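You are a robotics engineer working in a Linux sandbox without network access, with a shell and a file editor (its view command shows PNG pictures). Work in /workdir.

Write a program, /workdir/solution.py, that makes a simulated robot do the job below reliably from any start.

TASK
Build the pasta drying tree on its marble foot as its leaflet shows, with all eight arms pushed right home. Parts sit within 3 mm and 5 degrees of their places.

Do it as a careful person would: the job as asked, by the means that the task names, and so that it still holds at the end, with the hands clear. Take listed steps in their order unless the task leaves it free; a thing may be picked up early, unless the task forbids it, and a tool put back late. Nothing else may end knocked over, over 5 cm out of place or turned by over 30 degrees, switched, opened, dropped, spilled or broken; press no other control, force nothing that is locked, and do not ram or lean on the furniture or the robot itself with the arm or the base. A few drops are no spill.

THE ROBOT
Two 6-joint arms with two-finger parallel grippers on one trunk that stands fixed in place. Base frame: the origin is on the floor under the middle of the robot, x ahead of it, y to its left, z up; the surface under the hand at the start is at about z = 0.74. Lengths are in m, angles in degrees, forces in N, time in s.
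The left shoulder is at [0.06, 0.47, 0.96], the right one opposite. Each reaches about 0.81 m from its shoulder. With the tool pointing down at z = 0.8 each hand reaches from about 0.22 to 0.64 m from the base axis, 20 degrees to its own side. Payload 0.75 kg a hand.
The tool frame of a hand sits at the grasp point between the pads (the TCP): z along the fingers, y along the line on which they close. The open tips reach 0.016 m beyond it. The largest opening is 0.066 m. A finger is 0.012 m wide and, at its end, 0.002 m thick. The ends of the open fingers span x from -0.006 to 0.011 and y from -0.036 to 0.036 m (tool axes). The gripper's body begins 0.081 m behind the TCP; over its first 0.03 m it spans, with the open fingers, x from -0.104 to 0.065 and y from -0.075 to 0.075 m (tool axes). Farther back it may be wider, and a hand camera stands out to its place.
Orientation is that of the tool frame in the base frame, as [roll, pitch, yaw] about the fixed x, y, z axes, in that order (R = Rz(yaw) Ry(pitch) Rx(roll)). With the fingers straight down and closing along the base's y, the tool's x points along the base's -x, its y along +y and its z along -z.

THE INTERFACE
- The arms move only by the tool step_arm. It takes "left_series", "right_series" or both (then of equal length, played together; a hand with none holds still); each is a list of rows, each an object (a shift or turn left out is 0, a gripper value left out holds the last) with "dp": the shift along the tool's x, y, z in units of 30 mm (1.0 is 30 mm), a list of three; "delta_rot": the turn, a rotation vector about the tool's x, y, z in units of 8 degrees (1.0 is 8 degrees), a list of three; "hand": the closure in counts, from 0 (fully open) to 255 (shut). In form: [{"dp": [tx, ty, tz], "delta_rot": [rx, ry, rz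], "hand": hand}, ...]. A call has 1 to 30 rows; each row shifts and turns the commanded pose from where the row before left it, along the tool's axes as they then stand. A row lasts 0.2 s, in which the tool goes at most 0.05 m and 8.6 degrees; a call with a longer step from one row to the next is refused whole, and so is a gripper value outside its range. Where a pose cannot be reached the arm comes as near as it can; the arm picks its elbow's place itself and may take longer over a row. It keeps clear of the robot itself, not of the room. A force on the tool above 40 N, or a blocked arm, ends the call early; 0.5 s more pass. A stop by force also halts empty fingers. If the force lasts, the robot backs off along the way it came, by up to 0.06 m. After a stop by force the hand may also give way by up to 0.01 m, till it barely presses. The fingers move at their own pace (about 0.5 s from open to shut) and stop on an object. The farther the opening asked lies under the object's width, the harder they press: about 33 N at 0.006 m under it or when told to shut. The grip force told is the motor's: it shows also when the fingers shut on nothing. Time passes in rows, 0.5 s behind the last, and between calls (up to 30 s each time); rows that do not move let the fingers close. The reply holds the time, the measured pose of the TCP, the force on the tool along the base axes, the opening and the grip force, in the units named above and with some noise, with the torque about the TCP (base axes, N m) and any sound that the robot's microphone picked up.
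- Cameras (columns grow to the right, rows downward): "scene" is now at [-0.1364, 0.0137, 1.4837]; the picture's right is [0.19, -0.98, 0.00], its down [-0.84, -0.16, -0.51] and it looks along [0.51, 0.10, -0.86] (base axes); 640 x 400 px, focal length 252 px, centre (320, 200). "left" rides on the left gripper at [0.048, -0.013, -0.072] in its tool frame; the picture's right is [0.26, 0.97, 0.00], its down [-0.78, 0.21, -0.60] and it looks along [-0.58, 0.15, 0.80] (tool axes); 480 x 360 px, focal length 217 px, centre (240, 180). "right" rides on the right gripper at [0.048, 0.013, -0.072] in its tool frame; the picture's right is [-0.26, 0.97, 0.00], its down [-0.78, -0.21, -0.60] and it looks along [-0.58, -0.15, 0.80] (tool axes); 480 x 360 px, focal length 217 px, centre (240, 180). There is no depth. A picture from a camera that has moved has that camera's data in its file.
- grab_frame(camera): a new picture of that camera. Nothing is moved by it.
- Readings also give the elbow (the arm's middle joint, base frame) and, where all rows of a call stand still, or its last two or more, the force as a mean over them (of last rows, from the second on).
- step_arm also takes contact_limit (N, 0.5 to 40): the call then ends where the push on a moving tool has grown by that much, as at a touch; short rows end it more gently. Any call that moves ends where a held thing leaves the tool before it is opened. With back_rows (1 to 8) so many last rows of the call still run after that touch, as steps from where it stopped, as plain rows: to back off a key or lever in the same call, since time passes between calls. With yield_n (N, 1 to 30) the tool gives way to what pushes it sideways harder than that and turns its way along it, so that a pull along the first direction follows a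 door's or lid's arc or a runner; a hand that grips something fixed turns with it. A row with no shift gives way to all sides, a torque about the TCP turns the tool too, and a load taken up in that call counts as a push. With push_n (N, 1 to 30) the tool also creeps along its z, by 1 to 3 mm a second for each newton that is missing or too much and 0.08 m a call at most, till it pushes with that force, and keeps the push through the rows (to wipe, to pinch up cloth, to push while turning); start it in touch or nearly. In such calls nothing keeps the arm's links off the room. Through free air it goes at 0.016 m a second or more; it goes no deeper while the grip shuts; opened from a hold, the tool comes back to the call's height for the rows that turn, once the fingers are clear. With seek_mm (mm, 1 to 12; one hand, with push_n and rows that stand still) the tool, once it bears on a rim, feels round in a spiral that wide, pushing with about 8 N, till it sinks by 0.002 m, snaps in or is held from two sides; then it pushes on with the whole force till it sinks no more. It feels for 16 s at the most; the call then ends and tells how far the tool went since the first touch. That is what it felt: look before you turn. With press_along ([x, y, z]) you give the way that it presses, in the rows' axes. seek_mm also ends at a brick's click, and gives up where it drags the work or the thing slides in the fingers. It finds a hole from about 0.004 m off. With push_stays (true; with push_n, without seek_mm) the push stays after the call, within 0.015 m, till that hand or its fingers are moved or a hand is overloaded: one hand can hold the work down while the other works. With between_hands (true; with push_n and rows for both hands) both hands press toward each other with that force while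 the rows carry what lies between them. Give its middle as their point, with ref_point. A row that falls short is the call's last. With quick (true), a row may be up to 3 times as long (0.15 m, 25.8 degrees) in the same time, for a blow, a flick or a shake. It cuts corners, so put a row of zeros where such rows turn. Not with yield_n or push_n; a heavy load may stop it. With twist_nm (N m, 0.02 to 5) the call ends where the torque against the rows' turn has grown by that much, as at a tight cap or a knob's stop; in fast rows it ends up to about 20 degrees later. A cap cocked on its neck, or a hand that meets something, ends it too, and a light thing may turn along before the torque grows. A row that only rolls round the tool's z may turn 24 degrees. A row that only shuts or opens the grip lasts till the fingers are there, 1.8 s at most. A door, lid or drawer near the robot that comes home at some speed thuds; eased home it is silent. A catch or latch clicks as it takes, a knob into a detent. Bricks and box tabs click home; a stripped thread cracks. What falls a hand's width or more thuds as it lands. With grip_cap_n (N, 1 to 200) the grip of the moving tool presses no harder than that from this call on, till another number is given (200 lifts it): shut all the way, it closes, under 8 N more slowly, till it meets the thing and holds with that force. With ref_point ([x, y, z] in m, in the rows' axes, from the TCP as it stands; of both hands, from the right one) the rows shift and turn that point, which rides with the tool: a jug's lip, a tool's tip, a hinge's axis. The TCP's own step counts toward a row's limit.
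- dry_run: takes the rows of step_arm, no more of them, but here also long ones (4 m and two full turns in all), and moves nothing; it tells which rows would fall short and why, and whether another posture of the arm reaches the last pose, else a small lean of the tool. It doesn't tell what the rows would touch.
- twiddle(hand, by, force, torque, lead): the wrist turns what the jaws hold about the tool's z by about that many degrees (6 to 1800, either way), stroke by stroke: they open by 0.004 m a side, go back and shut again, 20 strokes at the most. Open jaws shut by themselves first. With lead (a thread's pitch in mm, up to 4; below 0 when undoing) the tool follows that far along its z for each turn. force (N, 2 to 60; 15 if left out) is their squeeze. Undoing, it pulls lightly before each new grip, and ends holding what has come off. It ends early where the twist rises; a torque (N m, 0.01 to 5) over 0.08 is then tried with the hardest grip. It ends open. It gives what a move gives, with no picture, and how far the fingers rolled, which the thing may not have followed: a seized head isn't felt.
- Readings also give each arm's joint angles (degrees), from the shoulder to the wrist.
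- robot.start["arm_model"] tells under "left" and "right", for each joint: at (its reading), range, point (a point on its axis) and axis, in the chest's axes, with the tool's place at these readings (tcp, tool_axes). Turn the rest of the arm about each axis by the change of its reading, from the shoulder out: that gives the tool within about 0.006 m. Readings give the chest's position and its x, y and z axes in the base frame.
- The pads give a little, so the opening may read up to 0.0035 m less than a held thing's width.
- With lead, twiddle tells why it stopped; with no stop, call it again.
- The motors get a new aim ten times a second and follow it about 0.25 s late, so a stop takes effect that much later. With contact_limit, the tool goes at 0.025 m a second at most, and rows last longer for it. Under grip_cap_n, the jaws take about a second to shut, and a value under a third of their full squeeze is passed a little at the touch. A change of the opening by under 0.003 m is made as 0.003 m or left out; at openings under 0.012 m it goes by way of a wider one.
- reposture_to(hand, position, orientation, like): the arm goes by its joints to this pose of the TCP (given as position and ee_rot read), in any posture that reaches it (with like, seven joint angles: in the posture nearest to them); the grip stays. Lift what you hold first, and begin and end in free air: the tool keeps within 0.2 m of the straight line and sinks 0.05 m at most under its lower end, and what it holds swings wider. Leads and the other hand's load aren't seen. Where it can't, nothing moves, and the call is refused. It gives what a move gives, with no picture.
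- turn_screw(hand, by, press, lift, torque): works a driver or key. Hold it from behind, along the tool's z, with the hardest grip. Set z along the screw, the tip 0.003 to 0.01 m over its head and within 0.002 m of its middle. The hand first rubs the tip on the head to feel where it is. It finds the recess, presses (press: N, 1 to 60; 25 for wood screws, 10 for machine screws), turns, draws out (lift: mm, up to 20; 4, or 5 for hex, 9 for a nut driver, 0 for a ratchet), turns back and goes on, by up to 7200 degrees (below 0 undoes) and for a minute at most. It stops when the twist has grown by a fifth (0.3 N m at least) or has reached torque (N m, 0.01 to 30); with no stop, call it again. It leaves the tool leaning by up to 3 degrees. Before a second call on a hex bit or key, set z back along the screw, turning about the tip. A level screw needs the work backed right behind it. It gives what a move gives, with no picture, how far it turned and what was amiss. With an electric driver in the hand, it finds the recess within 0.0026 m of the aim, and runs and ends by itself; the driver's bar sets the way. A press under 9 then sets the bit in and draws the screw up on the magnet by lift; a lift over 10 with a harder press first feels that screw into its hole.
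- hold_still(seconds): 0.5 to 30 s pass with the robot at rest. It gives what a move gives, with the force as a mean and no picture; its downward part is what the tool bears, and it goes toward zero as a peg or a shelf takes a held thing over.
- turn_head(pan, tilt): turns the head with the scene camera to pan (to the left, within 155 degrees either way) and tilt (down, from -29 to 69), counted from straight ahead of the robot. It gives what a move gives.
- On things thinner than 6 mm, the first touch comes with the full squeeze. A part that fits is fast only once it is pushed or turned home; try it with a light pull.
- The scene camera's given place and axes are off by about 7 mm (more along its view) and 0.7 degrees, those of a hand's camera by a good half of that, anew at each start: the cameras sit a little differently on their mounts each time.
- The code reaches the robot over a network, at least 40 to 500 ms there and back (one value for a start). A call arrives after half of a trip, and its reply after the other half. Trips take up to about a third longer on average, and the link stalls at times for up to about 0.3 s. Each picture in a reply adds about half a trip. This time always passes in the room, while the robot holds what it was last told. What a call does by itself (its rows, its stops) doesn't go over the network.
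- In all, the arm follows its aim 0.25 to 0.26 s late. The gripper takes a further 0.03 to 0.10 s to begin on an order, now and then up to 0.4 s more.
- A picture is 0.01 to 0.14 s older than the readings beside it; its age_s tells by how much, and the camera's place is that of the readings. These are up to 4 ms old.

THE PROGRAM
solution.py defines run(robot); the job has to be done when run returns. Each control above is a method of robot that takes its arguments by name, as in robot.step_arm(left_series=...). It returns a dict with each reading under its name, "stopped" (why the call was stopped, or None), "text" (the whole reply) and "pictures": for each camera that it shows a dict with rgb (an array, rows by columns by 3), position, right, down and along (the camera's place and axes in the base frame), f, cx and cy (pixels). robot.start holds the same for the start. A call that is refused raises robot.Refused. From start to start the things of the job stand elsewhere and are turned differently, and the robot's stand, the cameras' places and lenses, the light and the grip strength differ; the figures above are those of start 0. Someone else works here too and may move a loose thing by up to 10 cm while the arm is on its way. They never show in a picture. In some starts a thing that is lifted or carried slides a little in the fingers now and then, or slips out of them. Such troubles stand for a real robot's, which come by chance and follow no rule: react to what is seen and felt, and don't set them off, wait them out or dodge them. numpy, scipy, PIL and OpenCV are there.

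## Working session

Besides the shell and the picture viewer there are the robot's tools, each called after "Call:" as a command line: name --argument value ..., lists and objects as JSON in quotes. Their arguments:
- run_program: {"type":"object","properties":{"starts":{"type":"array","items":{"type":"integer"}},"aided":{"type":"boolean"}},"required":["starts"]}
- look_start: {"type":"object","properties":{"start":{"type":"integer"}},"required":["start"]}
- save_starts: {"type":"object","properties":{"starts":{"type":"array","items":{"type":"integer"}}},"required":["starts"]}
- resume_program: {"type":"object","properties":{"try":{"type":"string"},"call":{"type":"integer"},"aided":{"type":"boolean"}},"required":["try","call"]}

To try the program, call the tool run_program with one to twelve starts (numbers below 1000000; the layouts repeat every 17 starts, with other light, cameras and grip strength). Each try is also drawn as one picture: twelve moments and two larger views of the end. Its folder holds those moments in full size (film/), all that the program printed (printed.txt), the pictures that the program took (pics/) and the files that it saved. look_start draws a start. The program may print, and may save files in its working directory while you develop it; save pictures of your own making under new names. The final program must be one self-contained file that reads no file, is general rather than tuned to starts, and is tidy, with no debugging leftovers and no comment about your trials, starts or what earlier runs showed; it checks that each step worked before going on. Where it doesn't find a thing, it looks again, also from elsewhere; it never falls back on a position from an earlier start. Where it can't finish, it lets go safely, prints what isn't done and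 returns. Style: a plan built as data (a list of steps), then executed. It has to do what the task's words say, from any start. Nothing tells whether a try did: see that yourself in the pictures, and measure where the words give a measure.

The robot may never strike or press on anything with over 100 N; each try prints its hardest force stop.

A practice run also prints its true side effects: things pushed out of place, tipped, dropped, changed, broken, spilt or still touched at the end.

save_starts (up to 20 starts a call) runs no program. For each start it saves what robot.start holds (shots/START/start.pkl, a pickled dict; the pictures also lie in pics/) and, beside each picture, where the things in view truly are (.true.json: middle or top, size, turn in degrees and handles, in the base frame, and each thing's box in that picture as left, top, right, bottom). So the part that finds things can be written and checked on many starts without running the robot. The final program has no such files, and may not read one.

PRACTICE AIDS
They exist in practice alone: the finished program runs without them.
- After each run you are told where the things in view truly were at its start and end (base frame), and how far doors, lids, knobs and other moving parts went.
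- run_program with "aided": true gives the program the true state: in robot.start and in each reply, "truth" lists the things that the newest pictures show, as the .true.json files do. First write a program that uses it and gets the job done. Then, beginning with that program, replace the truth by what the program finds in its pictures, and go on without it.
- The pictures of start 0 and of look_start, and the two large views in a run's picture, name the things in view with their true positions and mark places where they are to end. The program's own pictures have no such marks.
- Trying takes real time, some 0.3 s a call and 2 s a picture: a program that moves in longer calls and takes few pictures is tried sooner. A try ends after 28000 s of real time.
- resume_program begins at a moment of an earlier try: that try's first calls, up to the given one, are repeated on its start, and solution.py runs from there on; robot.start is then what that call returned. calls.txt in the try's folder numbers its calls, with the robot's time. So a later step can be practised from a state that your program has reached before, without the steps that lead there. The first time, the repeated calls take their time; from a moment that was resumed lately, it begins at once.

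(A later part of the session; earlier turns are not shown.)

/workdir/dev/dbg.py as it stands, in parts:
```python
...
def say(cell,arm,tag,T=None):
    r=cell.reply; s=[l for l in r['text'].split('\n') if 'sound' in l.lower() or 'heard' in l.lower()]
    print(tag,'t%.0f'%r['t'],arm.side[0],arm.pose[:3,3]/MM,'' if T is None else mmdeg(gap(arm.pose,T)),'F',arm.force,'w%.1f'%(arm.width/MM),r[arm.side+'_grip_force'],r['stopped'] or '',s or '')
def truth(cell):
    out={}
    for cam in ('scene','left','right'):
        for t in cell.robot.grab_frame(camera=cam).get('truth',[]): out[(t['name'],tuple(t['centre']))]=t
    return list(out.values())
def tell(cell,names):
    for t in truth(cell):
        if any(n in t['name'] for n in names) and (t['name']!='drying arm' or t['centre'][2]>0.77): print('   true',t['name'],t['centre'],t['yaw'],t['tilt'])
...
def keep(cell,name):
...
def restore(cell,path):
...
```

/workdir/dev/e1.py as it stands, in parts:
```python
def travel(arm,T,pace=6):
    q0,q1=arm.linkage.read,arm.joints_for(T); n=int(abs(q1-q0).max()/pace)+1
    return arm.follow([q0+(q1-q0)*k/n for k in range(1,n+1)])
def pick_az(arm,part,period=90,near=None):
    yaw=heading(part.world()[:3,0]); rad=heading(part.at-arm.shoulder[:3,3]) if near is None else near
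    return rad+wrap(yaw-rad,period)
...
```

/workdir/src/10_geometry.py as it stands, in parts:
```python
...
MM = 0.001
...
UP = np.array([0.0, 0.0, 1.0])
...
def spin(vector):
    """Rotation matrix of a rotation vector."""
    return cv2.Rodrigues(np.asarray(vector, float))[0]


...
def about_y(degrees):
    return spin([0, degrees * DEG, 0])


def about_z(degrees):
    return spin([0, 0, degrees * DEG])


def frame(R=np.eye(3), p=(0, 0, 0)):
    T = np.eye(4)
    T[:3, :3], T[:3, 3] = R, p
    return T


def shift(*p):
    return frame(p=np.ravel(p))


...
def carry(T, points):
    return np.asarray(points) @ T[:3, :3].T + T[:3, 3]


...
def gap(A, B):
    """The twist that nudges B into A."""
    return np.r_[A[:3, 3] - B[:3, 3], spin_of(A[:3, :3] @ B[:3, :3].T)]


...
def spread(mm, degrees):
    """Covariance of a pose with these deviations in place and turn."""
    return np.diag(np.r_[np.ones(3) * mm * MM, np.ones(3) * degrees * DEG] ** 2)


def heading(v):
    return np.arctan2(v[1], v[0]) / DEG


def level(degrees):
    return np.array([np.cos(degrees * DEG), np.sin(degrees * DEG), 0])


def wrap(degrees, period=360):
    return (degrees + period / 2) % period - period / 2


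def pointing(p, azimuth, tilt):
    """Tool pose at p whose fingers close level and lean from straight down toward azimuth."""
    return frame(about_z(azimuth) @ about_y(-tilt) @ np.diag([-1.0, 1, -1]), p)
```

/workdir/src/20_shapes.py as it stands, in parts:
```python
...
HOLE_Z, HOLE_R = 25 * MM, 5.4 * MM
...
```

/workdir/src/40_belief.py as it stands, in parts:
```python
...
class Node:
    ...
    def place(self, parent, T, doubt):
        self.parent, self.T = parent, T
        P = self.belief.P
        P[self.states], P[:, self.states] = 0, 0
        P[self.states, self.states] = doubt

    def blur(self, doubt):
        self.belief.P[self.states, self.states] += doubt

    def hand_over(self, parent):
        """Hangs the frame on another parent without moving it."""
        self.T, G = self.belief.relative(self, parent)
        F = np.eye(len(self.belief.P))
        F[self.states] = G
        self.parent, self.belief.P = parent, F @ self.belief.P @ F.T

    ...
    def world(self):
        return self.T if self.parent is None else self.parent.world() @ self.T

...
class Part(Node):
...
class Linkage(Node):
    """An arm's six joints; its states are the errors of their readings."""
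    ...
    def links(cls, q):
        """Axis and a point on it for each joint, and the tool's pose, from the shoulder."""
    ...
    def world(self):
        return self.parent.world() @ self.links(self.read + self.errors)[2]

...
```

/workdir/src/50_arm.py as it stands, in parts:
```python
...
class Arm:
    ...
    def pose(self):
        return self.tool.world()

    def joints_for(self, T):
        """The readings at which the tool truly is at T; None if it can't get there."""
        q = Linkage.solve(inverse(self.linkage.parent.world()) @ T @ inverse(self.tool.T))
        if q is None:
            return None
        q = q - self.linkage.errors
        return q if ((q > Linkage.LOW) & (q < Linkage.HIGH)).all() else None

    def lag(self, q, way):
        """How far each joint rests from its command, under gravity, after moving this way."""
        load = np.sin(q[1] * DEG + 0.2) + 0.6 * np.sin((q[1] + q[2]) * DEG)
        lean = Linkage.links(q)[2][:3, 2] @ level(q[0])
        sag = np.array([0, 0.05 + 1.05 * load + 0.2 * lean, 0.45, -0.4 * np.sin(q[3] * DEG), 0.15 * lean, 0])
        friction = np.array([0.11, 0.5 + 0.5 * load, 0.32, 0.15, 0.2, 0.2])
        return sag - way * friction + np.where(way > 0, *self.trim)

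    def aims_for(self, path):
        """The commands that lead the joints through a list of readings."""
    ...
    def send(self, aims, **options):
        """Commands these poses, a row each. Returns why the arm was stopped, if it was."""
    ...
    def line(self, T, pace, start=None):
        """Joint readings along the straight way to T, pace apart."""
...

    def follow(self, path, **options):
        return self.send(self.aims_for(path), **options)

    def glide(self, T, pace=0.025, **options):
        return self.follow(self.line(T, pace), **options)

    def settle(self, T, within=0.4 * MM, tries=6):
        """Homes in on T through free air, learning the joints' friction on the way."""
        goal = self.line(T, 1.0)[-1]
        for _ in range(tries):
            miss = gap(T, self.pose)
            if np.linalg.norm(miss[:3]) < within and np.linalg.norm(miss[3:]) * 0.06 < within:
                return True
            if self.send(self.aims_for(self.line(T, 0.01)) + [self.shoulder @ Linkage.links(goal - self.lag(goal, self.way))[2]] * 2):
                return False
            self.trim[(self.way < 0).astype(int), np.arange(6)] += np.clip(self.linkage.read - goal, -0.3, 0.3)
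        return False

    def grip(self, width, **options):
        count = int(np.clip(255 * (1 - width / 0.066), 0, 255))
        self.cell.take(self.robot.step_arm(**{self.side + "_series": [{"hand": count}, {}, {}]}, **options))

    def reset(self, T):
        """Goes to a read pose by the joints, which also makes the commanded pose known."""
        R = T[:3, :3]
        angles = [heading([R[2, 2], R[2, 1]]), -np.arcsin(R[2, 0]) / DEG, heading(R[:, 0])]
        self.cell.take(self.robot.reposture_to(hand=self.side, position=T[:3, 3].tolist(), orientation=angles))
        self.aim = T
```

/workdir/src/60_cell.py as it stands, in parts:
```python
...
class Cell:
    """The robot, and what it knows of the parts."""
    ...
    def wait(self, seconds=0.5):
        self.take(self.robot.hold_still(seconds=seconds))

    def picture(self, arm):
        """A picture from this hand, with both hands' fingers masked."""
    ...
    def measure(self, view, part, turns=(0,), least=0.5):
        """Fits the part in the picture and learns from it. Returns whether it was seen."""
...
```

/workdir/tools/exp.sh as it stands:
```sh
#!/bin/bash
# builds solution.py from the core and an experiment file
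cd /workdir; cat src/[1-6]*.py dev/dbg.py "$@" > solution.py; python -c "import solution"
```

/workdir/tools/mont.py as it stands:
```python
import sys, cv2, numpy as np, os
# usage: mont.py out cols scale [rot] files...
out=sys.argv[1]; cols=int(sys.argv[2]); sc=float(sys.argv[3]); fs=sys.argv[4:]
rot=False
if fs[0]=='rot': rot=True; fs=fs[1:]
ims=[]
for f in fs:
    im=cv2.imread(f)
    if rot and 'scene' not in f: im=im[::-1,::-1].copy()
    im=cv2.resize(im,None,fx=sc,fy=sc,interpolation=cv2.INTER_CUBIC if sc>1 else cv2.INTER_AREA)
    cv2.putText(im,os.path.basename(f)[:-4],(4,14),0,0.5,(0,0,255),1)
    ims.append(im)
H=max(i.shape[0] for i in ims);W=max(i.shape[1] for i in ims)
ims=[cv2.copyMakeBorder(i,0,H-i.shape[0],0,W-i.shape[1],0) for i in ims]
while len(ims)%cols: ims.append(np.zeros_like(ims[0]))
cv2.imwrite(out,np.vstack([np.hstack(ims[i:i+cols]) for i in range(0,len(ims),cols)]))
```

```bash
cd /workdir; cut -c1-210 runs/007_start2/printed.txt | head -70
```

```text
cal 0.9583333333333334 [ 55.1 -17.1 -75.9]
cal 0.9821428571428571 [ 48.7  13.3 -76.4]
[True, True, True, True, True, True] [-0.6  0.1 -0.   2.7  1.   3.5] [ 2.1 -4.   3.4]
[True, False, True, True, False, True] [-0.4  0.4  0.1  2.7  0.5  3.5] [ 0.5 -4.1  5. ]
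[True, True, True, False, True, True] [-0.4  1.  -0.1  2.8 -0.1  3.6] [-1.8 -2.9  7.9]
[True, True, True, True, True, True] [-0.5  1.1 -0.1  2.8 -0.2  3.4] [-2.1 -2.8  9.1]
[True, False, True, True, False, False] [ 0.3 -0.2 -0.1 -0.2 -0.  -3. ] [ 0.4 -2.4  2.8]
[True, True, True, True, True, True] [ 0.4 -0.3  0.1 -0.4 -0.1 -2.9] [ 0.7 -1.6  1.4]
[True, False, False, False, False, False] [ 0.4 -0.3  0.2 -0.4 -0.3 -2.8] [ 0.9 -1.7  1.8]
[False, False, False, False, False, False] [ 0.4 -0.3  0.2 -0.4 -0.3 -2.8] [ 0.9 -1.7  1.8]
kept cal t 41.4
grasp column -51.19336277847347 [-23.3  40.2  81.1 -35.3  29.9  48.5]
  fit 9 column share 0.94 n 190 [ 1.4 -1.2  0.7 -0.  -0.1 -0.1]
  fit 10 column share 0.77 n 251 [-0.2 -1.8 -0.1  0.9 -0.4 -0.1]
pre t55 l [570.4 195.8 862.8] [ 0.1  0.   0.1  0.  -0.   0. ] F [12.7 -4.5 -5.4] w65.9 0.1  
in t57 l [586.9 174.1 824.5] [-0.6 -0.2  1.1 -0.2  0.   0.2] F [-14.9   7.5   3.6] w65.9 0.0  
shut t58 l [586.9 172.9 824.5] [-0.6 -1.3  1.1 -0.1 -0.   0.1] F [-13.1   4.5   4.2] w33.5 23.1  
  fit 11 column share 0.91 n 140 [-1.4 -0.1 -0.   0.3 -1.   0.3]
in hand [52.7 -0.1 66.2] [[-0.817, -0.016, -0.577], [-0.02, 1.0, 0.001], [0.576, 0.012, -0.817]]
place q [-49.8  23.7  96.1  25.4  30.5 -49.5]
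over t69 l [441.   80.9 900.6] [ 0.3 -0.2  0.1  0.1 -0.2 -0.1] F [ 0.1  0.4 -8.3] w33.5 23.3  
  fit 12 column share 0.92 n 140 [-0.   0.1  0.1 -0.   0.1 -0.1]
  fit 12 foot share 1.00 n 26 [ 1.1  1.8  1.3 -0.3  0.1  0.2]
over t80 l [439.7  80.8 875.5] [-1.  -0.3  0.  -0.   0.1 -0.2] F [-6.9  9.9  1.5] w33.5 23.2  
  fit 13 column share 0.91 n 140 [-0.  -0.   0.1 -0.   0.  -0. ]
  fit 13 foot share 1.00 n 34 [-0.1  0.6 -0.5  0.1 -0.  -0. ]
over t89 l [441.1  80.9 868.8] [ 0.4 -0.3  0.4 -0.  -0.   0. ] F [-0.1 -0.4 -9.2] w33.5 23.1  
  fit 14 column share 0.91 n 140 [-0.  -0.   0.1 -0.  -0.  -0. ]
  fit 14 foot share 1.00 n 35 [ 0.3  0.1 -0.2  0.1 -0.   0. ]
over t96 l [440.5  81.1 868.5] [-0.1 -0.1  0.1 -0.   0.1 -0.2] F [-0.3 -0.5 -8.3] w33.5 23.1  
down 14 t98 l [440.8  81.  866.2] [ 0.2 -0.3 15.8 -0.2 -0.2 -0.1] F [ 0.9 -3.   4.8] w33.5 23.2  
down 10 t99 l [441.2  80.8 863.5] [ 0.5 -0.4 13.1 -0.3 -0.2 -0.1] F [ 1.5 -2.4  6.3] w33.5 23.2  
down 6 t100 l [441.4  80.1 863.1] [ 0.7 -1.2 12.7 -0.4 -0.5 -0.4] F [0.1 0.5 8.8] w33.5 23.6  
down 2 t101 l [442.7  79.7 862.5] [ 2.  -1.5 12.  -0.6 -0.9 -0.6] F [-0.1 -0.7 10.8] w33.5 23.1  
down -2 t102 l [441.5  80.7 852.3] [ 0.8 -0.6  1.9 -0.4 -0.4 -0.3] F [ 2.  -4.   5.2] w33.5 23.0  
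down -6 t103 l [441.5  80.7 850.3] [ 0.8 -0.5 -0.1 -0.5 -0.3 -0.2] F [-1.9 -0.4 10. ] w33.5 23.2  
down -10 t104 l [442.2  80.4 850.1] [ 1.5 -0.9 -0.3 -0.6 -0.6 -0.2] F [-4.5  2.7 12.6] w33.5 23.1  
down -14 t106 l [442.8  80.1 849.8] [ 2.1 -1.1 -0.6 -0.8 -1.  -0.4] F [-5.1  3.3 16.7] w33.5 22.6  
down -18 t107 l [444.   79.7 849.4] [ 3.3 -1.6 -1.  -0.9 -1.2 -0.5] F [-8.1  7.6 17.9] w33.5 23.0  
down -22 t108 l [445.   79.2 847.5] [ 4.4 -2.1 -2.9 -1.1 -1.5 -0.6] F [-8.   7.8 18.2] w33.5 22.6  
down -26 t109 l [445.5  79.2 846.2] [ 4.8 -2.1 -4.2 -1.2 -1.5 -0.3] F [-10.3  10.9  20.2] w33.6 22.8  
down -30 t110 l [446.3  78.4 843.8] [ 5.6 -2.8 -6.7 -1.4 -1.7 -0.3] F [-7.1  8.4 21.2] w33.7 22.8  
down -34 t111 l [446.7  78.4 842.9] [ 6.  -2.9 -7.6 -1.5 -1.8 -0.3] F [-7.8  7.7 20.9] w33.5 22.6  
  fit 15 column share 0.52 n 121 [ 1.  -0.2 -1.6 -1.7 -0.6  0.4]
  fit 15 foot share 1.00 n 37 [-0.2  0.1 -0.5  0.2 -0.  -0. ]
seat [ 8.  -3.6 -8.  -1.7 -3.6 -0.6]
relax t114 l [447.5  78.6 843.2] [ 3.1 -1.  -7.  -1.8 -3.8 -0.3] F [ 3.1 -4.9 -5.9] w33.5 23.1  
  fit 16 column share 0.80 n 232 [-0.5  0.2  2.6  0.4  0.4 -0.4]
  fit 16 foot share 1.00 n 38 [-0.1  0.1 -0.1  0.  -0.  -0.1]
   true marble foot [0.437, 0.084, 0.76] -116.0 0
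   true tall column [0.437, 0.084, 0.838] -26.0 0
kept column t 121.0
grasp dark hub -47.599097082627296 [ -11.6   25.9  133.  -117.2   21.8  142.8]
  fit 17 dark hub share 0.86 n 259 [ 0.2 -0.3  1.  -0.1 -0.4  0.2]
  fit 18 dark hub share 0.83 n 270 [-0.6 -0.1 -0.8 -0.1 -0.1 -0.1]
pre t142 l [407.3 338.3 795.3] [ 0.7  0.2  0.6  0.1 -0.  -0. ] F [ 7.8  0.5 -9.4] w65.9 0.1  
in t144 l [424.  320.6 759.8] [-1.1  2.9  4.4  0.  -0.7 -0.3] F [-23.1  12.7  26.8] w65.9 0.1  
shut t145 l [425.2 316.8 759.9] [ 0.1 -0.9  4.5 -0.4 -0.8 -0.7] F [ 5.3 -1.8 -2.8] w58.7 0.2 stopped in row 1 (left hand): the force on the tool passed its limit at 40 N (the readings are from after the stop); 
  fit 19 dark hub share 0.77 n 197 [-0.5  1.6  2.1  0.1 -0.3  0.6]
in hand [13.5  0.6 13.8] [[0.002, 0.81, -0.587], [1.0, -0.004, -0.002], [-0.005, -0.587, -0.81]]
place q [-50.2  16.3  92.7  20.1  39.3 -41.8]
over t163 l [434.5  78.9 964.4] [-6.7 -2.4 -1.2 -0.2  0.6  0.5] F [-8.2 12.  -2.6] w55.9 2.1  
  fit 20 dark hub share 0.67 n 198 [ 0.1 -0.1  0.1  0.2 -0.3  0.1]
  fit 20 column share 0.79 n 150 [-0.1 -0.5  1.  -0.2 -0.1 -0.1]
over t174 l [442.2  81.7 953.3] [ 1.5  0.2 12.6 -1.  -0.7  0.1] F [ 0.2 -0.5 -8.8] w55.9 2.7  
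  fit 21 dark hub share 0.79 n 196 [ 0.  -0.1 -0.  -0.9 -0.4 -0. ]
  fit 21 column share 0.83 n 126 [ 0.2 -0.7  0.2  0.3  0.1 -0.2]
over t184 l [439.2  83.  936.5] [-1.8  1.6  2.9 -0.2 -0.1 -0.1] F [ 10.5 -15.1  -2.8] w55.9 2.9  
  fit 22 dark hub share 0.50 n 196 [-0.2  0.2  0.  -0.1 -0.1 -0.5]
  fit 22 column share 1.00 n 87 [ 0.1 -0.3  0.9  0.1  0.1 -0.1]
```

```bash
cd /workdir; R=runs/007_start2; python tools/mont.py pics/m.png 3 0.33 $R/fit010.jpg $R/fit011.jpg $R/fit014.jpg $R/fit019.jpg $R/fit022.jpg $R/fit024.jpg; sed -n '95,104p;163,170p' $R/calls.txt | cut -c1-200; ls $R
```

```text
95 121.2 s grab_frame
96 121.5 s grab_frame
97 121.9 s grab_frame
98 123.3 s step_arm
99 128.7 s step_arm
100 129.9 s hold_still
101 130.2 s grab_frame
102 131.9 s step_arm
103 133.1 s hold_still
104 133.3 s grab_frame
163 212.8 s grab_frame
164 214.3 s step_arm
165 214.6 s grab_frame
166 214.9 s grab_frame
167 215.2 s grab_frame
cal.pkl
calls.txt
column.pkl
film
film.png
fit001.jpg
fit002.jpg
fit003.jpg
fit004.jpg
fit005.jpg
fit006.jpg
fit007.jpg
fit008.jpg
fit009.jpg
fit010.jpg
fit011.jpg
fit012.jpg
fit013.jpg
fit014.jpg
fit015.jpg
fit016.jpg
fit017.jpg
fit018.jpg
fit019.jpg
fit020.jpg
fit021.jpg
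fit022.jpg
fit023.jpg
fit024.jpg
hub.pkl
pics
printed.txt
solution.py
```

View /workdir/pics/m.png

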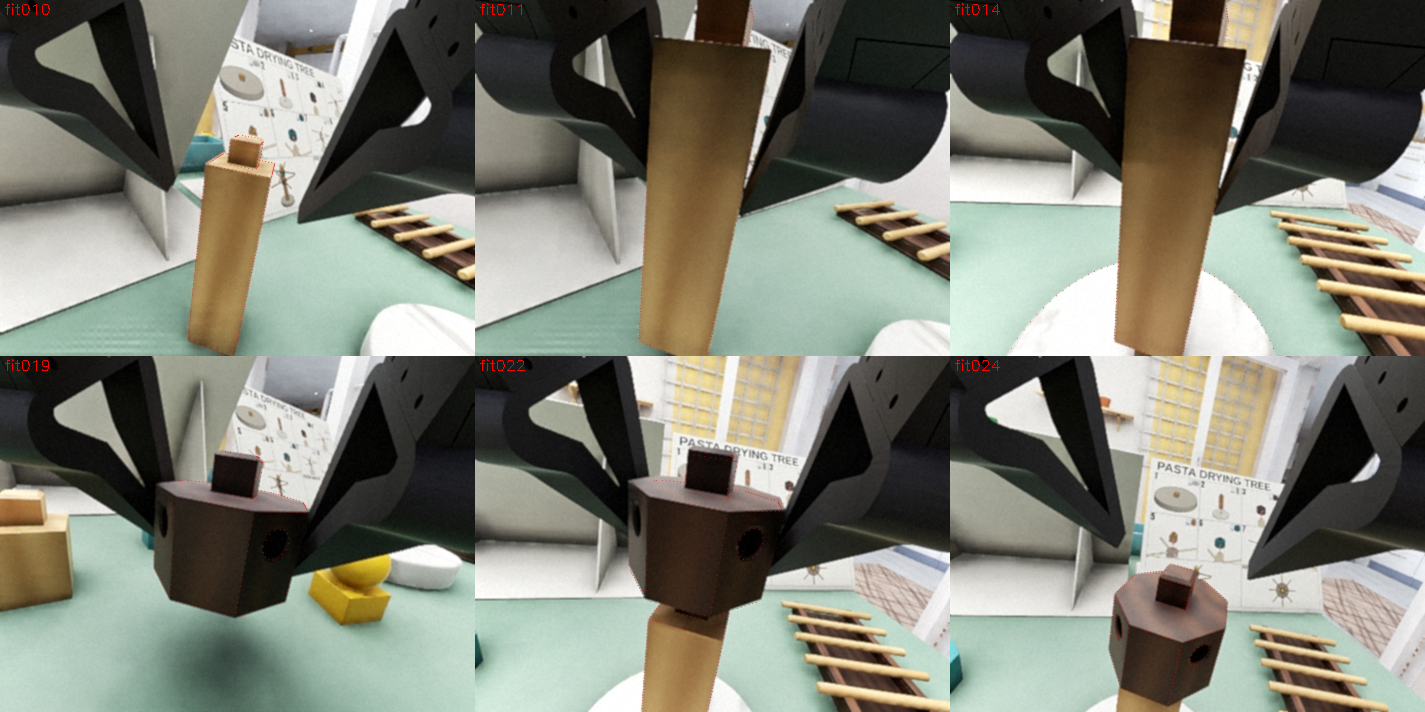

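```bash
cd /workdir; sed -n '1,/^def stack/p' dev/e1.py | head -n -1 > dev/common.py; cat > dev/e2.py <<'E'
def run(robot):
    cell=Cell(robot); L,R=cell.arms; P=cell.parts
    restore(cell,'/workdir/runs/007_start2/hub.pkl'); L.trim[:]=0
    L.reset(L.read); hub=P['dark hub']
    np.set_printoptions(precision=2)
    T0=L.pose
    for d in ([0,0,0.02],[0,0,-0.02],[0.02,0,0],[-0.001,0,0]):
        T=shift(d)@L.pose; goal=L.joints_for(T); L.glide(T,0.01); print('move',d,L.way); print('   ',L.linkage.read-goal)
        for s in (0.5,1,3,10): cell.wait(s); print('   ',s,L.linkage.read-goal,L.force)
    np.set_printoptions(precision=1)
    az=pick_az(L,hub); print('az',az)
    G=pointing(hub.at+UP*0.024,az,35)
    L.glide(G@shift(0,0,-0.05)); L.settle(G@shift(0,0,-0.04)); L.glide(G@shift(0,0,0.008),0.008); L.grip(0); say(cell,L,'shut'); print(cell.reply['text'])
    T0=L.pose; aims=L.aims_for(L.line(shift(0,0,0.024)@T0,0.002))
    for i in range(0,len(aims),2): L.send(aims[i:i+2]); say(cell,L,'pull',T0)
    tell(cell,['hub','column','foot'])
    L.glide(shift(0,0,-0.002)@T0,0.004); say(cell,L,'back',T0);print(cell.reply['text'][-300:])
    tell(cell,['hub','column','foot'])
    c=hub.at
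    for a in list(range(-5,-41,-5))+list(range(-35,41,5)):
        T=shift(c)@frame(about_z(a))@shift(-c)@T0; L.glide(T,0.01)
        if a%20==0: say(cell,L,'turn %d'%a,T); print(cell.reply['left_torque']); tell(cell,['dark hub','foot'])
E
tools/exp.sh dev/common.py dev/e2.py
```

```text
(no output)
```

Call:
resume_program --try "007_start2" --call 167 --aided true

```text
start 2: the program ran to its end; ended at 358 s after 86 calls; force stops 1, the hardest at 40 N; side effects: pt hub dark is still touched; picture: runs/008_start2/film.png
truly, at the start (base frame, m): marble foot middle [0.437, 0.084, 0.76], turned -116.0 degrees; tall column middle [0.584, 0.178, 0.812], turned -52.0 degrees; dark hub middle [0.422, 0.321, 0.765], turned 42.0 degrees; short spacer middle [0.498, 0.39, 0.767], turned -93.0 degrees; teal hub middle [0.546, 0.29, 0.765], turned 43.0 degrees; ball finial middle [0.4, 0.226, 0.766], turned 70.0 degrees; drying arm middle [0.352, -0.114, 0.761], turned 0.0 degrees; drying arm middle [0.386, -0.123, 0.761], turned 0.0 degrees; drying arm middle [0.419, -0.133, 0.761], turned 0.0 degrees; drying arm middle [0.453, -0.142, 0.761], turned 0.0 degrees; drying arm middle [0.487, -0.152, 0.761], turned 0.0 degrees; drying arm middle [0.521, -0.161, 0.761], turned 0.0 degrees; drying arm middle [0.554, -0.171, 0.761], turned 0.0 degrees; drying arm middle [0.588, -0.18, 0.761], turned 0.0 degrees; arm rest middle [0.47, -0.147, 0.75], turned -106.0 degrees
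truly, at the end (base frame, m): marble foot middle [0.433, 0.079, 0.76], turned -89.0 degrees; tall column middle [0.433, 0.079, 0.839], turned 3.0 degrees; dark hub middle [0.433, 0.079, 0.922], turned 95.0 degrees; short spacer middle [0.498, 0.39, 0.767], turned -93.0 degrees; teal hub middle [0.546, 0.29, 0.765], turned 43.0 degrees; ball finial middle [0.4, 0.226, 0.766], turned 70.0 degrees; drying arm middle [0.352, -0.114, 0.761], turned 0.0 degrees; drying arm middle [0.386, -0.123, 0.761], turned 0.0 degrees; drying arm middle [0.419, -0.133, 0.761], turned 0.0 degrees; drying arm middle [0.453, -0.142, 0.761], turned 0.0 degrees; drying arm middle [0.487, -0.152, 0.761], turned 0.0 degrees; drying arm middle [0.521, -0.161, 0.761], turned 0.0 degrees; drying arm middle [0.554, -0.171, 0.761], turned 0.0 degrees; drying arm middle [0.588, -0.18, 0.761], turned 0.0 degrees; arm rest middle [0.47, -0.147, 0.75], turned -106.0 degrees; leaflet middle [0.768, -0.129, 0.873], turned -91.0 degrees
l [442.   82.2 924.3] [ 0.4  1.5 10.6  0.4  0.1  0.3] F [ 0.6  0.6 -9.6] w55.2 22.9  
pull t311 l [441.9  82.3 927.9] [ 0.3  1.6 14.2  0.4  0.1  0.2] F [ 0.2 -0.6 -9.5] w55.2 23.1  
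pull t312 l [441.8  82.1 931.1] [ 0.1  1.4 17.4  0.4  0.1  0.3] F [-0.2 -0.1 -9.9] w55.2 23.3  
pull t313 l [441.9  82.8 933.3] [ 0.3  2.  19.6  0.4  0.1  0.4] F [ 0.1  0.1 -9.2] w55.2 23.2  
   true marble foot [0.437, 0.084, 0.76] -116.0 0
   true tall column [0.437, 0.083, 0.838] -25.0 0
   true dark hub [0.438, 0.084, 0.941] 65.0 0
   true teal hub [0.546, 0.29, 0.765] 43.0 0
   true dark hub [0.438, 0.084, 0.942] 65.0 0
back t316 l [442.6  80.  914. ] [ 1.  -0.7  0.3  0.1 -0.2 -0.1] F [ 2.3 -1.4  8.2] w55.2 23.1  
113.7, 0.2, 77.6, 38.5]
right_elbow: [0.059, -0.4698, 1.266]
left joints allow a turn about the tool's z of: [220.0, -130.0]
chest position: [-0.0002, -0.0, 0.9598]
chest axes: [[1.0, 0.0, 0.0001], [0.0, 1.0, 0.0], [-0.0001, 0.0, 1.0]]
head pan, tilt: [5.2, 40.7]
stops so far: 1, the hardest at 40 N
   true marble foot [0.437, 0.084, 0.76] -116.0 0
   true tall column [0.438, 0.083, 0.839] -26.0 1
   true dark hub [0.439, 0.082, 0.922] 64.0 0
   true teal hub [0.546, 0.29, 0.765] 43.0 0
turn -20 t323 l [443.1  80.4 914. ] [ 2.5  0.6  0.4 -0.4  0.5  1.5] F [ 9.8 -9.7 -4.4] w55.2 22.9  
[0.21, 0.02, 0.44]
   true marble foot [0.439, 0.084, 0.76] -129.0 0
   true dark hub [0.439, 0.084, 0.922] 48.0 0
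turn -40 t329 l [440.6  80.5 913.6] [ 1.1  1.3 -0.  -0.4  0.9  1.5] F [-13.    9.9   1.5] w55.3 22.5  
[0.07, -0.33, 0.62]
   true marble foot [0.438, 0.085, 0.76] -148.0 0
   true dark hub [0.438, 0.085, 0.922] 28.0 0
turn -20 t336 l [441.5  78.8 913.7] [ 0.8 -1.  -0.   0.4 -0.7 -1.5] F [12.  -9.4 -4.5] w55.3 22.4  
[-0.06, 0.02, -0.45]
   true marble foot [0.437, 0.085, 0.76] -145.0 0
   true dark hub [0.437, 0.085, 0.922] 39.0 0
turn 0 t342 l [441.7  80.4 912.9] [ 0.  -0.3 -0.8  0.8 -0.5 -2. ] F [-9.2 12.2  0.9] w55.2 22.8  
[-0.28, -0.05, -0.61]
   true marble foot [0.435, 0.086, 0.76] -127.0 0
   true dark hub [0.435, 0.085, 0.922] 56.0 0
turn 20 t349 l [441.4  80.4 912.6] [-0.8 -1.5 -1.1  0.9  0.1 -2. ] F [-9.1 13.8  0.4] w55.4 22.7  
[-0.4, 0.02, -0.77]
   true marble foot [0.433, 0.082, 0.76] -109.0 0
   true dark hub [0.433, 0.082, 0.922] 75.0 0
turn 40 t357 l [441.2  81.1 912.5] [-1.1 -2.1 -1.2  0.8  0.5 -2. ] F [-10.   15.5  -2. ] w55.4 22.6  
[-0.33, -0.15, -0.71]
   true marble foot [0.433, 0.079, 0.76] -89.0 0
   true dark hub [0.433, 0.079, 0.922] 95.0 0
```

```bash
cd /workdir; cut -c1-170 runs/008_start2/printed.txt | head -62
```

```text
move [0, 0, 0.02] [-1. -1. -1. -1.  1.  1.]
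    [-0.11  0.21 -0.18  0.29  0.27 -0.1 ]
    0.5 [-0.15  0.09 -0.17  0.34  0.27 -0.2 ] [ 2.5  0.1 -7.5]
    1 [-0.11 -0.   -0.17  0.26  0.21 -0.09] [ 2.2 -2.1 -6.2]
    3 [-0.2  -0.07 -0.33  0.33  0.34 -0.22] [ 3.  -3.  -4.9]
    10 [-0.23 -0.31 -0.44  0.28  0.29 -0.17] [ 4.4 -4.9 -2.1]
move [0, 0, -0.02] [-1.  1.  1.  1. -1. -1.]
    [-0.01 -0.06 -0.09 -0.14 -0.01  0.17]
    0.5 [-0.06  0.02 -0.    0.06 -0.1  -0.04] [ 1.2 -1.1  5.5]
    1 [-0.05  0.02  0.06 -0.1  -0.12  0.14] [ 0.6 -0.4  6.3]
    3 [-0.06  0.08  0.11 -0.04 -0.08  0.05] [-1.1  0.8  4.1]
    10 [-0.03  0.22  0.26 -0.04 -0.26  0.07] [-1.8  4.   1.6]
move [0.02, 0, 0] [ 1.  1. -1. -1.  1.  1.]
    [-0.07  0.12 -0.02 -0.04  0.11  0.06]
    0.5 [-0.09  0.16 -0.11  0.14  0.1  -0.13] [-11.3  11.2  -4.1]
    1 [-0.    0.17 -0.12 -0.05  0.04  0.07] [-8.8  9.9 -3.4]
    3 [ 0.03  0.23 -0.27 -0.1   0.11  0.14] [-7.1  7.2 -2. ]
    10 [ 0.07  0.31 -0.41 -0.07  0.18  0.1 ] [-4.5  3.9  0.5]
move [-0.001, 0, 0] [-1. -1.  1.  1. -1. -1.]
    [ 0.12  0.14 -0.23 -0.12  0.16  0.1 ]
    0.5 [ 0.09  0.11 -0.23 -0.07  0.23  0.13] [ 7.5 -5.6 -2.4]
    1 [ 0.11  0.15 -0.31 -0.21  0.21  0.25] [ 7.5 -6.  -2.4]
    3 [ 0.03 -0.03 -0.19  0.    0.23 -0.02] [ 7.2 -5.9 -1.1]
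    10 [-0.04 -0.19 -0.31 -0.05  0.37  0.04] [ 4.6 -5.  -1.5]
az -25.726965287556254
shut t305 l [441.6  80.7 913.7]  F [-8.5  8.8  0.7] w55.2 22.6  
t: 304.9
left_position: [0.4437, 0.0847, 0.9131]
left_ee_rot: [-174.5, 34.1, 161.6]
left_ft_force: [-8.5, 8.8, 0.7]
left_mean force: [-8.39, 8.66, 1.4]
left_torque: [0.02, -0.07, -0.1]
left_grip_width: 0.0552
left_grip_force: 22.6
left_joint angles: [49.4, 22.5, 0.0, 94.6, -22.6, 32.3, 45.2]
left_elbow: [0.17, 0.341, 1.2142]
right_position: [0.2984, -0.3008, 1.002]
right_ee_rot: [179.8, -0.1, 176.6]
right_ft_force: [0.8, -0.1, -0.1]
right_mean force: [0.0, 0.05, 0.12]
right_torque: [0.01, -0.05, 0.02]
right_grip_width: 0.0659
right_grip_force: 0.0
right_joint angles: [35.2, -11.4, 0.0, 113.7, 0.2, 77.6, 38.5]
right_elbow: [0.059, -0.4698, 1.266]
left joints allow a turn about the tool's z of: [220.0, -130.0]
chest position: [-0.0001, -0.0, 0.9598]
chest axes: [[1.0, 0.0, 0.0], [0.0, 1.0, 0.0], [0.0, 0.0, 1.0]]
head pan, tilt: [5.2, 40.7]
stops so far: 1, the hardest at 40 N
pull t306 l [441.2  82.1 913.8] [-0.4  1.4  0.1  0.4  0.4  0.1] F [ 2.7 -1.3 -8.1] w55.2 23.3  
pull t307 l [441.7  82.3 917.2] [0.  1.6 3.5 0.3 0.2 0.1] F [ 0.  -0.2 -9.2] w55.2 23.1  
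pull t308 l [442.1  82.3 920.6] [0.4 1.6 7.  0.3 0.2 0.3] F [  0.6   0.7 -11.1] w55.2 23.5  
pull t310 l [442.   82.2 924.3] [ 0.4  1.5 10.6  0.4  0.1  0.3] F [ 0.6  0.6 -9.6] w55.2 22.9  
pull t311 l [441.9  82.3 927.9] [ 0.3  1.6 14.2  0.4  0.1  0.2] F [ 0.2 -0.6 -9.5] w55.2 23.1  
pull t312 l [441.8  82.1 931.1] [ 0.1  1.4 17.4  0.4  0.1  0.3] F [-0.2 -0.1 -9.9] w55.2 23.3  
pull t313 l [441.9  82.8 933.3] [ 0.3  2.  19.6  0.4  0.1  0.4] F [ 0.1  0.1 -9.2] w55.2 23.2  
   true marble foot [0.437, 0.084, 0.76] -116.0 0
   true tall column [0.437, 0.083, 0.838] -25.0 0
   true dark hub [0.438, 0.084, 0.941] 65.0 0
   true teal hub [0.546, 0.29, 0.765] 43.0 0
   true dark hub [0.438, 0.084, 0.942] 65.0 0
```

```bash
cd /workdir; python - <<'E'
import re
s=open('src/50_arm.py').read()
a=s.index('    def follow'); b=s.index('    def grip')
s=s[:a]+'''    def follow(self, path, **options):
        """Leads the joints through path, and leaves the command where they no longer creep."""
        aims = self.aims_for(path)
        rest = self.shoulder @ Linkage.links(path[-1] - self.lag(path[-1], 0 * self.way))[2]
        return self.send(aims + [aims[-1]] * 2 + [rest], **options)

    def glide(self, T, pace=0.025, **options):
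        return self.follow(self.line(T, pace), **options)

    def settle(self, T, within=0.4 * MM, tries=6):
        """Homes in on T through free air, learning the joints' friction on the way."""
        for _ in range(tries):
            miss = gap(T, self.pose)
            if np.linalg.norm(miss[:3]) < within and np.linalg.norm(miss[3:]) * 0.06 < within:
                return True
            path = self.line(T, 0.01)
            if self.follow(path):
                return False
            self.trim[(self.way < 0).astype(int), np.arange(6)] += np.clip(0.8 * (self.linkage.read - path[-1]), -0.3, 0.3)
            if DEBUG: print('      settle', self.way, np.round(100*(self.linkage.read - path[-1])), gap(self.pose,T)[:3]/MM)
        return False

'''+s[b:]
s=s.replace("return sag - way * friction + np.where(way > 0, *self.trim)","return sag - way * friction + (self.trim[0] * (1 + way) + self.trim[1] * (1 - way)) / 2")
open('src/50_arm.py','w').write(s)
E
echo "DEBUG=False" >> dev/dbg.py
cat >> dev/common.py <<'E'
def dowels_from_truth(cell):
    ts=truth(cell); rack=[t for t in ts if t['name']=='arm rest'][0]
    ds=sorted([t for t in ts if t['name']=='drying arm' and t['centre'][2]<0.77],key=lambda t:t['centre'][0]); out=[]
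    az=90+wrap(rack['yaw']-90,180)
    for t in ds:
        n='arm %d'%(sum(p.kind=='arm' for p in cell.parts.values())+1); p=cell.parts[n]=Part(cell.belief,n,'arm')
        p.place(cell.room,frame(about_z(az)@about_y(90),t['centre']),spread(np.array([1,1,0.3]),np.array([0.1,0.1,1]))); out.append(p)
    return out
E
cat > dev/e3.py <<'E'
def run(robot):
    global DEBUG
    cell=Cell(robot); L,R=cell.arms; P=cell.parts
    restore(cell,'/workdir/runs/007_start2/hub.pkl'); L.trim[:]=0
    L.reset(L.read); hub=P['dark hub']
    az=pick_az(L,hub); G=pointing(hub.at+UP*0.024,az,35)
    L.glide(G@shift(0,0,-0.05)); L.settle(G@shift(0,0,-0.04)); L.glide(G@shift(0,0,0.008),0.008); L.grip(0)
    T0=L.pose; c=hub.at; turn=-90-az
    path=[L.joints_for(shift(c)@frame(about_z(a))@shift(-c)@T0) for a in np.linspace(0,turn-2,30)[1:]]
    L.follow(path); L.grip(0.066); L.glide(L.pose@shift(0,0,-0.06),0.01)
    f=P['foot']; f.T=f.T@frame(about_z(turn)); f.blur(spread(np.array([4,4,0]),np.array([0,0,4])))
    for n in ('column','dark hub'): P[n].blur(spread(np.array([.2,.2,0]),np.array([0,0,2])))
    v=cell.picture(L); [cell.measure(v,P[n]) for n in ('dark hub','column','foot')]
    travel(L,pointing([0.3,0.3,1.0],-30,0))
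    D=dowels_from_truth(cell); d=D[2]; az=heading(d.world()[:3,2]); print('dowel az',az)
    travel(R,pointing(d.at+[0,0,0.12],az,0)); v=cell.picture(R); [cell.measure(v,x) for x in D]
    tilt=30
    grasp=lambda: pointing(carry(d.world(),[0,0,-0.015]),heading(d.world()[:3,2]),tilt)@shift(-0.002,0,-0.011)
    R.grip(0.026); print(R.joints_for(grasp()))
    travel(R,grasp()@shift(0,0,-0.07)); v=cell.picture(R); cell.measure(v,d)
    DEBUG=True
    R.settle(grasp()@shift(0,0,-0.025)); v=cell.picture(R); cell.measure(v,d)
    R.glide(grasp(),0.005); say(cell,R,'in',grasp()); R.grip(0); say(cell,R,'shut',grasp())
    d.hand_over(R.tool); d.blur(spread(1,1)); R.glide(shift(0,0,0.03)@R.pose,0.01);  v=cell.picture(R); cell.measure(v,d); print(d.T[:3,3]/MM,d.T[:3,2].round(3).tolist())
    tell(cell,['hub','foot','drying'])
    k=min(range(4),key=lambda k:abs(wrap(heading(hub.world()[:3,0])+45+90*k-45)))
    def goal(depth):
        H=hub.world(); a=heading(H[:3,0])+45+90*k
        tip=H[:3,3]+UP*HOLE_Z+level(a)*(depth-0.028)
        Rd=pointing([0,0,0],a,tilt)[:3,:3]; ax=Rd@d.T[:3,2]; Rd=spin(np.cross(ax,level(a)))@Rd
        return frame(Rd,tip-Rd@carry(d.T,[0,0,0.075]))
    R.glide(shift(0,0,0.15)@R.pose); travel(R,goal(-0.04)); print(R.linkage.read)
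    for dep in (-0.04,-0.02,-0.006):
        R.settle(goal(dep)); v=cell.picture(R); [cell.measure(v,x) for x in (d,hub,P['column'],f)]
    cell.extra=dict(k=k,d=d.name); keep(cell,'dowel'); cell.picture(L); tell(cell,['hub','foot','drying'])
E
tools/exp.sh dev/common.py dev/e3.py
```

```text
(no output)
```

Call:
resume_program --try "007_start2" --call 167 --aided true

```text
start 2: the program ran to its end; ended at 320 s after 69 calls; force stops 0; side effects: pt arm is still touched; picture: runs/009_start2/film.png
truly, at the start (base frame, m): marble foot middle [0.437, 0.084, 0.76], turned -116.0 degrees; tall column middle [0.584, 0.178, 0.812], turned -52.0 degrees; dark hub middle [0.422, 0.321, 0.765], turned 42.0 degrees; short spacer middle [0.498, 0.39, 0.767], turned -93.0 degrees; teal hub middle [0.546, 0.29, 0.765], turned 43.0 degrees; ball finial middle [0.4, 0.226, 0.766], turned 70.0 degrees; drying arm middle [0.352, -0.114, 0.761], turned 0.0 degrees; drying arm middle [0.386, -0.123, 0.761], turned 0.0 degrees; drying arm middle [0.419, -0.133, 0.761], turned 0.0 degrees; drying arm middle [0.453, -0.142, 0.761], turned 0.0 degrees; drying arm middle [0.487, -0.152, 0.761], turned 0.0 degrees; drying arm middle [0.521, -0.161, 0.761], turned 0.0 degrees; drying arm middle [0.554, -0.171, 0.761], turned 0.0 degrees; drying arm middle [0.588, -0.18, 0.761], turned 0.0 degrees; arm rest middle [0.47, -0.147, 0.75], turned -106.0 degrees
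truly, at the end (base frame, m): marble foot middle [0.439, 0.088, 0.76], turned -169.0 degrees; tall column middle [0.439, 0.088, 0.838], turned -81.0 degrees; dark hub middle [0.439, 0.088, 0.921], turned 8.0 degrees; short spacer middle [0.498, 0.39, 0.767], turned -93.0 degrees; teal hub middle [0.546, 0.29, 0.765], turned 43.0 degrees; ball finial middle [0.4, 0.226, 0.766], turned 70.0 degrees; drying arm middle [0.352, -0.114, 0.761], turned -101.0 degrees; drying arm middle [0.386, -0.124, 0.761], turned -101.0 degrees; drying arm middle [0.372, 0.001, 0.922], turned -30.0 degrees; drying arm middle [0.453, -0.142, 0.761], turned -101.0 degrees; drying arm middle [0.487, -0.152, 0.761], turned -101.0 degrees; drying arm middle [0.521, -0.161, 0.761], turned -101.0 degrees; drying arm middle [0.555, -0.171, 0.761], turned -101.0 degrees; drying arm middle [0.588, -0.18, 0.761], turned -101.0 degrees; arm rest middle [0.47, -0.147, 0.75], turned -106.0 degrees; leaflet middle [0.768, -0.129, 0.873], turned -91.0 degrees
5 arm 3 share 0.93 n 57 [-0.8  0.1 -0.6 -0.1 -0.1  0.2]
[-9.7 -0.3 18.3] [-0.866, 0.0, 0.5]
   true marble foot [0.439, 0.088, 0.76] -169.0 0
   true dark hub [0.439, 0.088, 0.921] 8.0 0
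   true teal hub [0.546, 0.29, 0.765] 43.0 0
   true drying arm [0.421, -0.133, 0.79] -13.0 90
[57.  16.8 97.7 -3.9 36.7 10. ]
      settle [ 1. -1.  1.  1. -1. -1.] [ -9.   9.   1.  10.  19. -47.] [ 0.1 -0.9 -1.3]
      settle [ 1. -1.  1. -1. -1.  1.] [ -4.  -1.  30. -48. -35.  12.] [ 0.8 -1.1 -1.2]
      settle [ 1. -1. -1.  1.  1. -1.] [  1.  -4. -16.  22.  16.  -6.] [-0.3  0.6  1.1]
      settle [ 1.  1.  1. -1. -1.  1.] [  4.  -1. -13. -16.   4.  27.] [0.3 0.5 0.9]
      settle [-1.  1.  1.  1. -1. -1.] [ -6.  -7.  15.  24.   9. -21.] [-0.5 -0.9 -0.5]
      settle [ 1.  1. -1. -1. -1.  1.] [ -4.   0.   3. -17.  -2.  31.] [ 0.5 -0.4 -0.1]
  fit 6 arm 3 share 0.95 n 57 [-0.1 -0.2  0.6 -0.6 -0.   0. ]
  fit 6 dark hub share 0.78 n 50 [ 1.1  1.3 -0.4 -0.5  0.1  0. ]
  fit 6 column share 0.79 n 82 [-1.1  0.9  1.9 -0.3 -1.4  0.1]
  fit 6 foot share 0.80 n 66 [-0.2  0.  -0.5 -0.1 -0.1  0.1]
      settle [ 1.  1. -1. -1.  1. -1.] [ -9.   2.   7. -47.  -7.  32.] [ 1.5 -1.1 -0.4]
      settle [ 1.  1. -1.  1.  1. -1.] [ -8.   1.   3.  17.  -1. -17.] [ 0.2 -0.3 -0.3]
      settle [ 1.  1. -1. -1.  1.  1.] [ 3.  5. -6. -4. 17. -8.] [-0.3 -0.1 -0.3]
      settle [-1. -1.  1.  1. -1.  1.] [ -1.  -2.   1. -22.  -1.   2.] [ 0.5 -0.3  0.2]
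      settle [-1. -1.  1.  1. -1.  1.] [ -8.  -4.  13. -10. -13.  -4.] [ 0.6 -0.7 -0.2]
      settle [ 1.  1. -1.  1.  1.  1.] [  2.  -6.   4.  31.  -7. -12.] [-0.7  0.5  0.4]
  fit 7 arm 3 share 0.93 n 57 [-0.1  0.1  0.3 -0.5 -0.   0.1]
  fit 7 dark hub share 0.86 n 71 [ 0.4  0.1  0.2 -0.1  0.3 -0. ]
  fit 7 column share 0.80 n 96 [-0.5  0.   0.6  0.  -0.7  0.1]
  fit 7 foot share 0.85 n 67 [-0.1 -0.1 -0.4 -0.1  0.1  0.1]
      settle [-1.  1. -1.  1.  1. -1.] [  3. -10.  -3. -44.   6.  44.] [ 0.6 -0.3  1.1]
      settle [-1.  1.  1.  1. -1. -1.] [  0.  -9.  14. -14. -17.  36.] [ 0.1 -0.2  0.2]
  fit 8 arm 3 share 0.96 n 56 [-0.1  0.   0.2 -0.4 -0.   0.1]
  fit 8 dark hub share 0.87 n 67 [ 0.   0.   0.1 -0.1  0.2 -0. ]
  fit 8 column share 0.77 n 107 [-0.5  0.1  0.4  0.1 -0.   0.1]
  fit 8 foot share 0.78 n 65 [-0.   0.  -0.3 -0.1  0.   0.1]
kept dowel t 317.0
   true marble foot [0.439, 0.088, 0.76] -169.0 0
   true dark hub [0.439, 0.088, 0.921] 8.0 0
   true teal hub [0.546, 0.29, 0.765] 43.0 0
   true drying arm [0.372, 0.001, 0.922] -30.0 90
```

```bash
cd /workdir; R=runs/009_start2; head -32 $R/printed.txt | cut -c1-150; python tools/mont.py pics/m.png 3 0.36 $R/fit002.jpg $R/fit003.jpg $R/fit004.jpg $R/fit005.jpg $R/fit006.jpg $R/fit008.jpg; tail -6 $R/calls.txt
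```

```text
  fit 1 dark hub share 0.87 n 257 [ 3.  -1.5 -3.7 -1.7  7.4 -2.9]
  fit 1 column share 1.00 n 61 [-0.5  0.1  1.1 -0.1  1.2 -0.4]
  fit 1 foot share 1.00 n 27 [ 0.3  0.5  0.5 -0.2  0.3 -0.1]
dowel az 74.0
  fit 2 arm 1 share 0.89 n 56 [ 0.7  0.7 -1.5  0.1  0.4 -0.1]
  fit 2 arm 2 share 0.94 n 93 [-0.1  0.3 -0.4  0.   0.3 -0.4]
  fit 2 arm 3 share 0.97 n 100 [-0.7  1.1 -0.4  0.   0.3 -0.3]
  fit 2 arm 4 share 0.95 n 107 [-0.3  0.5 -0.7  0.1  0.2 -0.4]
  fit 2 arm 5 share 0.92 n 118 [ 0.1  0.4  0.7  0.   0.3 -0.4]
  fit 2 arm 6 share 0.88 n 86 [-0.2  0.1 -0.1 -0.  -0.1  0.1]
  fit 2 arm 7 share 0.74 n 92 [-0.3  0.7  0.3 -0.  -0.1  0.1]
  fit 2 arm 8 share 0.90 n 86 [ 0.5  0.   0.4  0.   0.2 -0.2]
[ 34.1  32.9 109.2  54.9  23.7 -85.4]
  fit 3 arm 3 share 0.83 n 118 [-0.6  1.9  0.6 -0.1 -0.   0.2]
      settle [ 1.  1. -1.  1. -1. -1.] [ -0.  -3.  -5.  35. -18.   3.] [1.1 0.5 0.8]
      settle [ 1.  1.  1. -1.  1. -1.] [ -1.   3. -10.  44.  15. -32.] [0.1 0.9 0.5]
      settle [ 1. -1.  1. -1. -1.  1.] [  1.  -1.  -8.  60.  10. -53.] [0.2 1.2 0.9]
      settle [ 1. -1.  1. -1. -1.  1.] [ -1.  -2. -10.  33.   8. -21.] [0.4 0.8 0.8]
      settle [ 1. -1.  1. -1. -1.  1.] [ -2.  -3. -14.  -4.  -1.  23.] [1.1 0.5 0.9]
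      settle [ 1.  1.  1.  1. -1. -1.] [  0.  12. -12. -41.   0.  36.] [ 0.3 -0.2 -0.8]
  fit 4 arm 3 share 0.83 n 118 [-0.1  1.  -1.7  0.4 -0.2  0. ]
in t277 r [ 415.1 -150.1  772.3] [ 0.7  0.8  0.6  0.3  0.1 -0.5] F [ 5.4  1.8 -1. ] w26.0 0.1  
shut t278 r [ 415.  -150.2  772.2] [ 0.6  0.7  0.6  0.1  0.  -0.2] F [-0.7 -0.2 -0.7] w8.8 23.2  
  fit 5 arm 3 share 0.93 n 57 [-0.8  0.1 -0.6 -0.1 -0.1  0.2]
[-9.7 -0.3 18.3] [-0.866, 0.0, 0.5]
   true marble foot [0.439, 0.088, 0.76] -169.0 0
   true dark hub [0.439, 0.088, 0.921] 8.0 0
   true teal hub [0.546, 0.29, 0.765] 43.0 0
   true drying arm [0.421, -0.133, 0.79] -13.0 90
[57.  16.8 97.7 -3.9 36.7 10. ]
      settle [ 1. -1.  1.  1. -1. -1.] [ -9.   9.   1.  10.  19. -47.] [ 0.1 -0.9 -1.3]
      settle [ 1. -1.  1. -1. -1.  1.] [ -4.  -1.  30. -48. -35.  12.] [ 0.8 -1.1 -1.2]
231 317.3 s grab_frame
232 318.7 s hold_still
233 319.0 s grab_frame
234 319.3 s grab_frame
235 319.7 s grab_frame
236 320.0 s grab_frame
```

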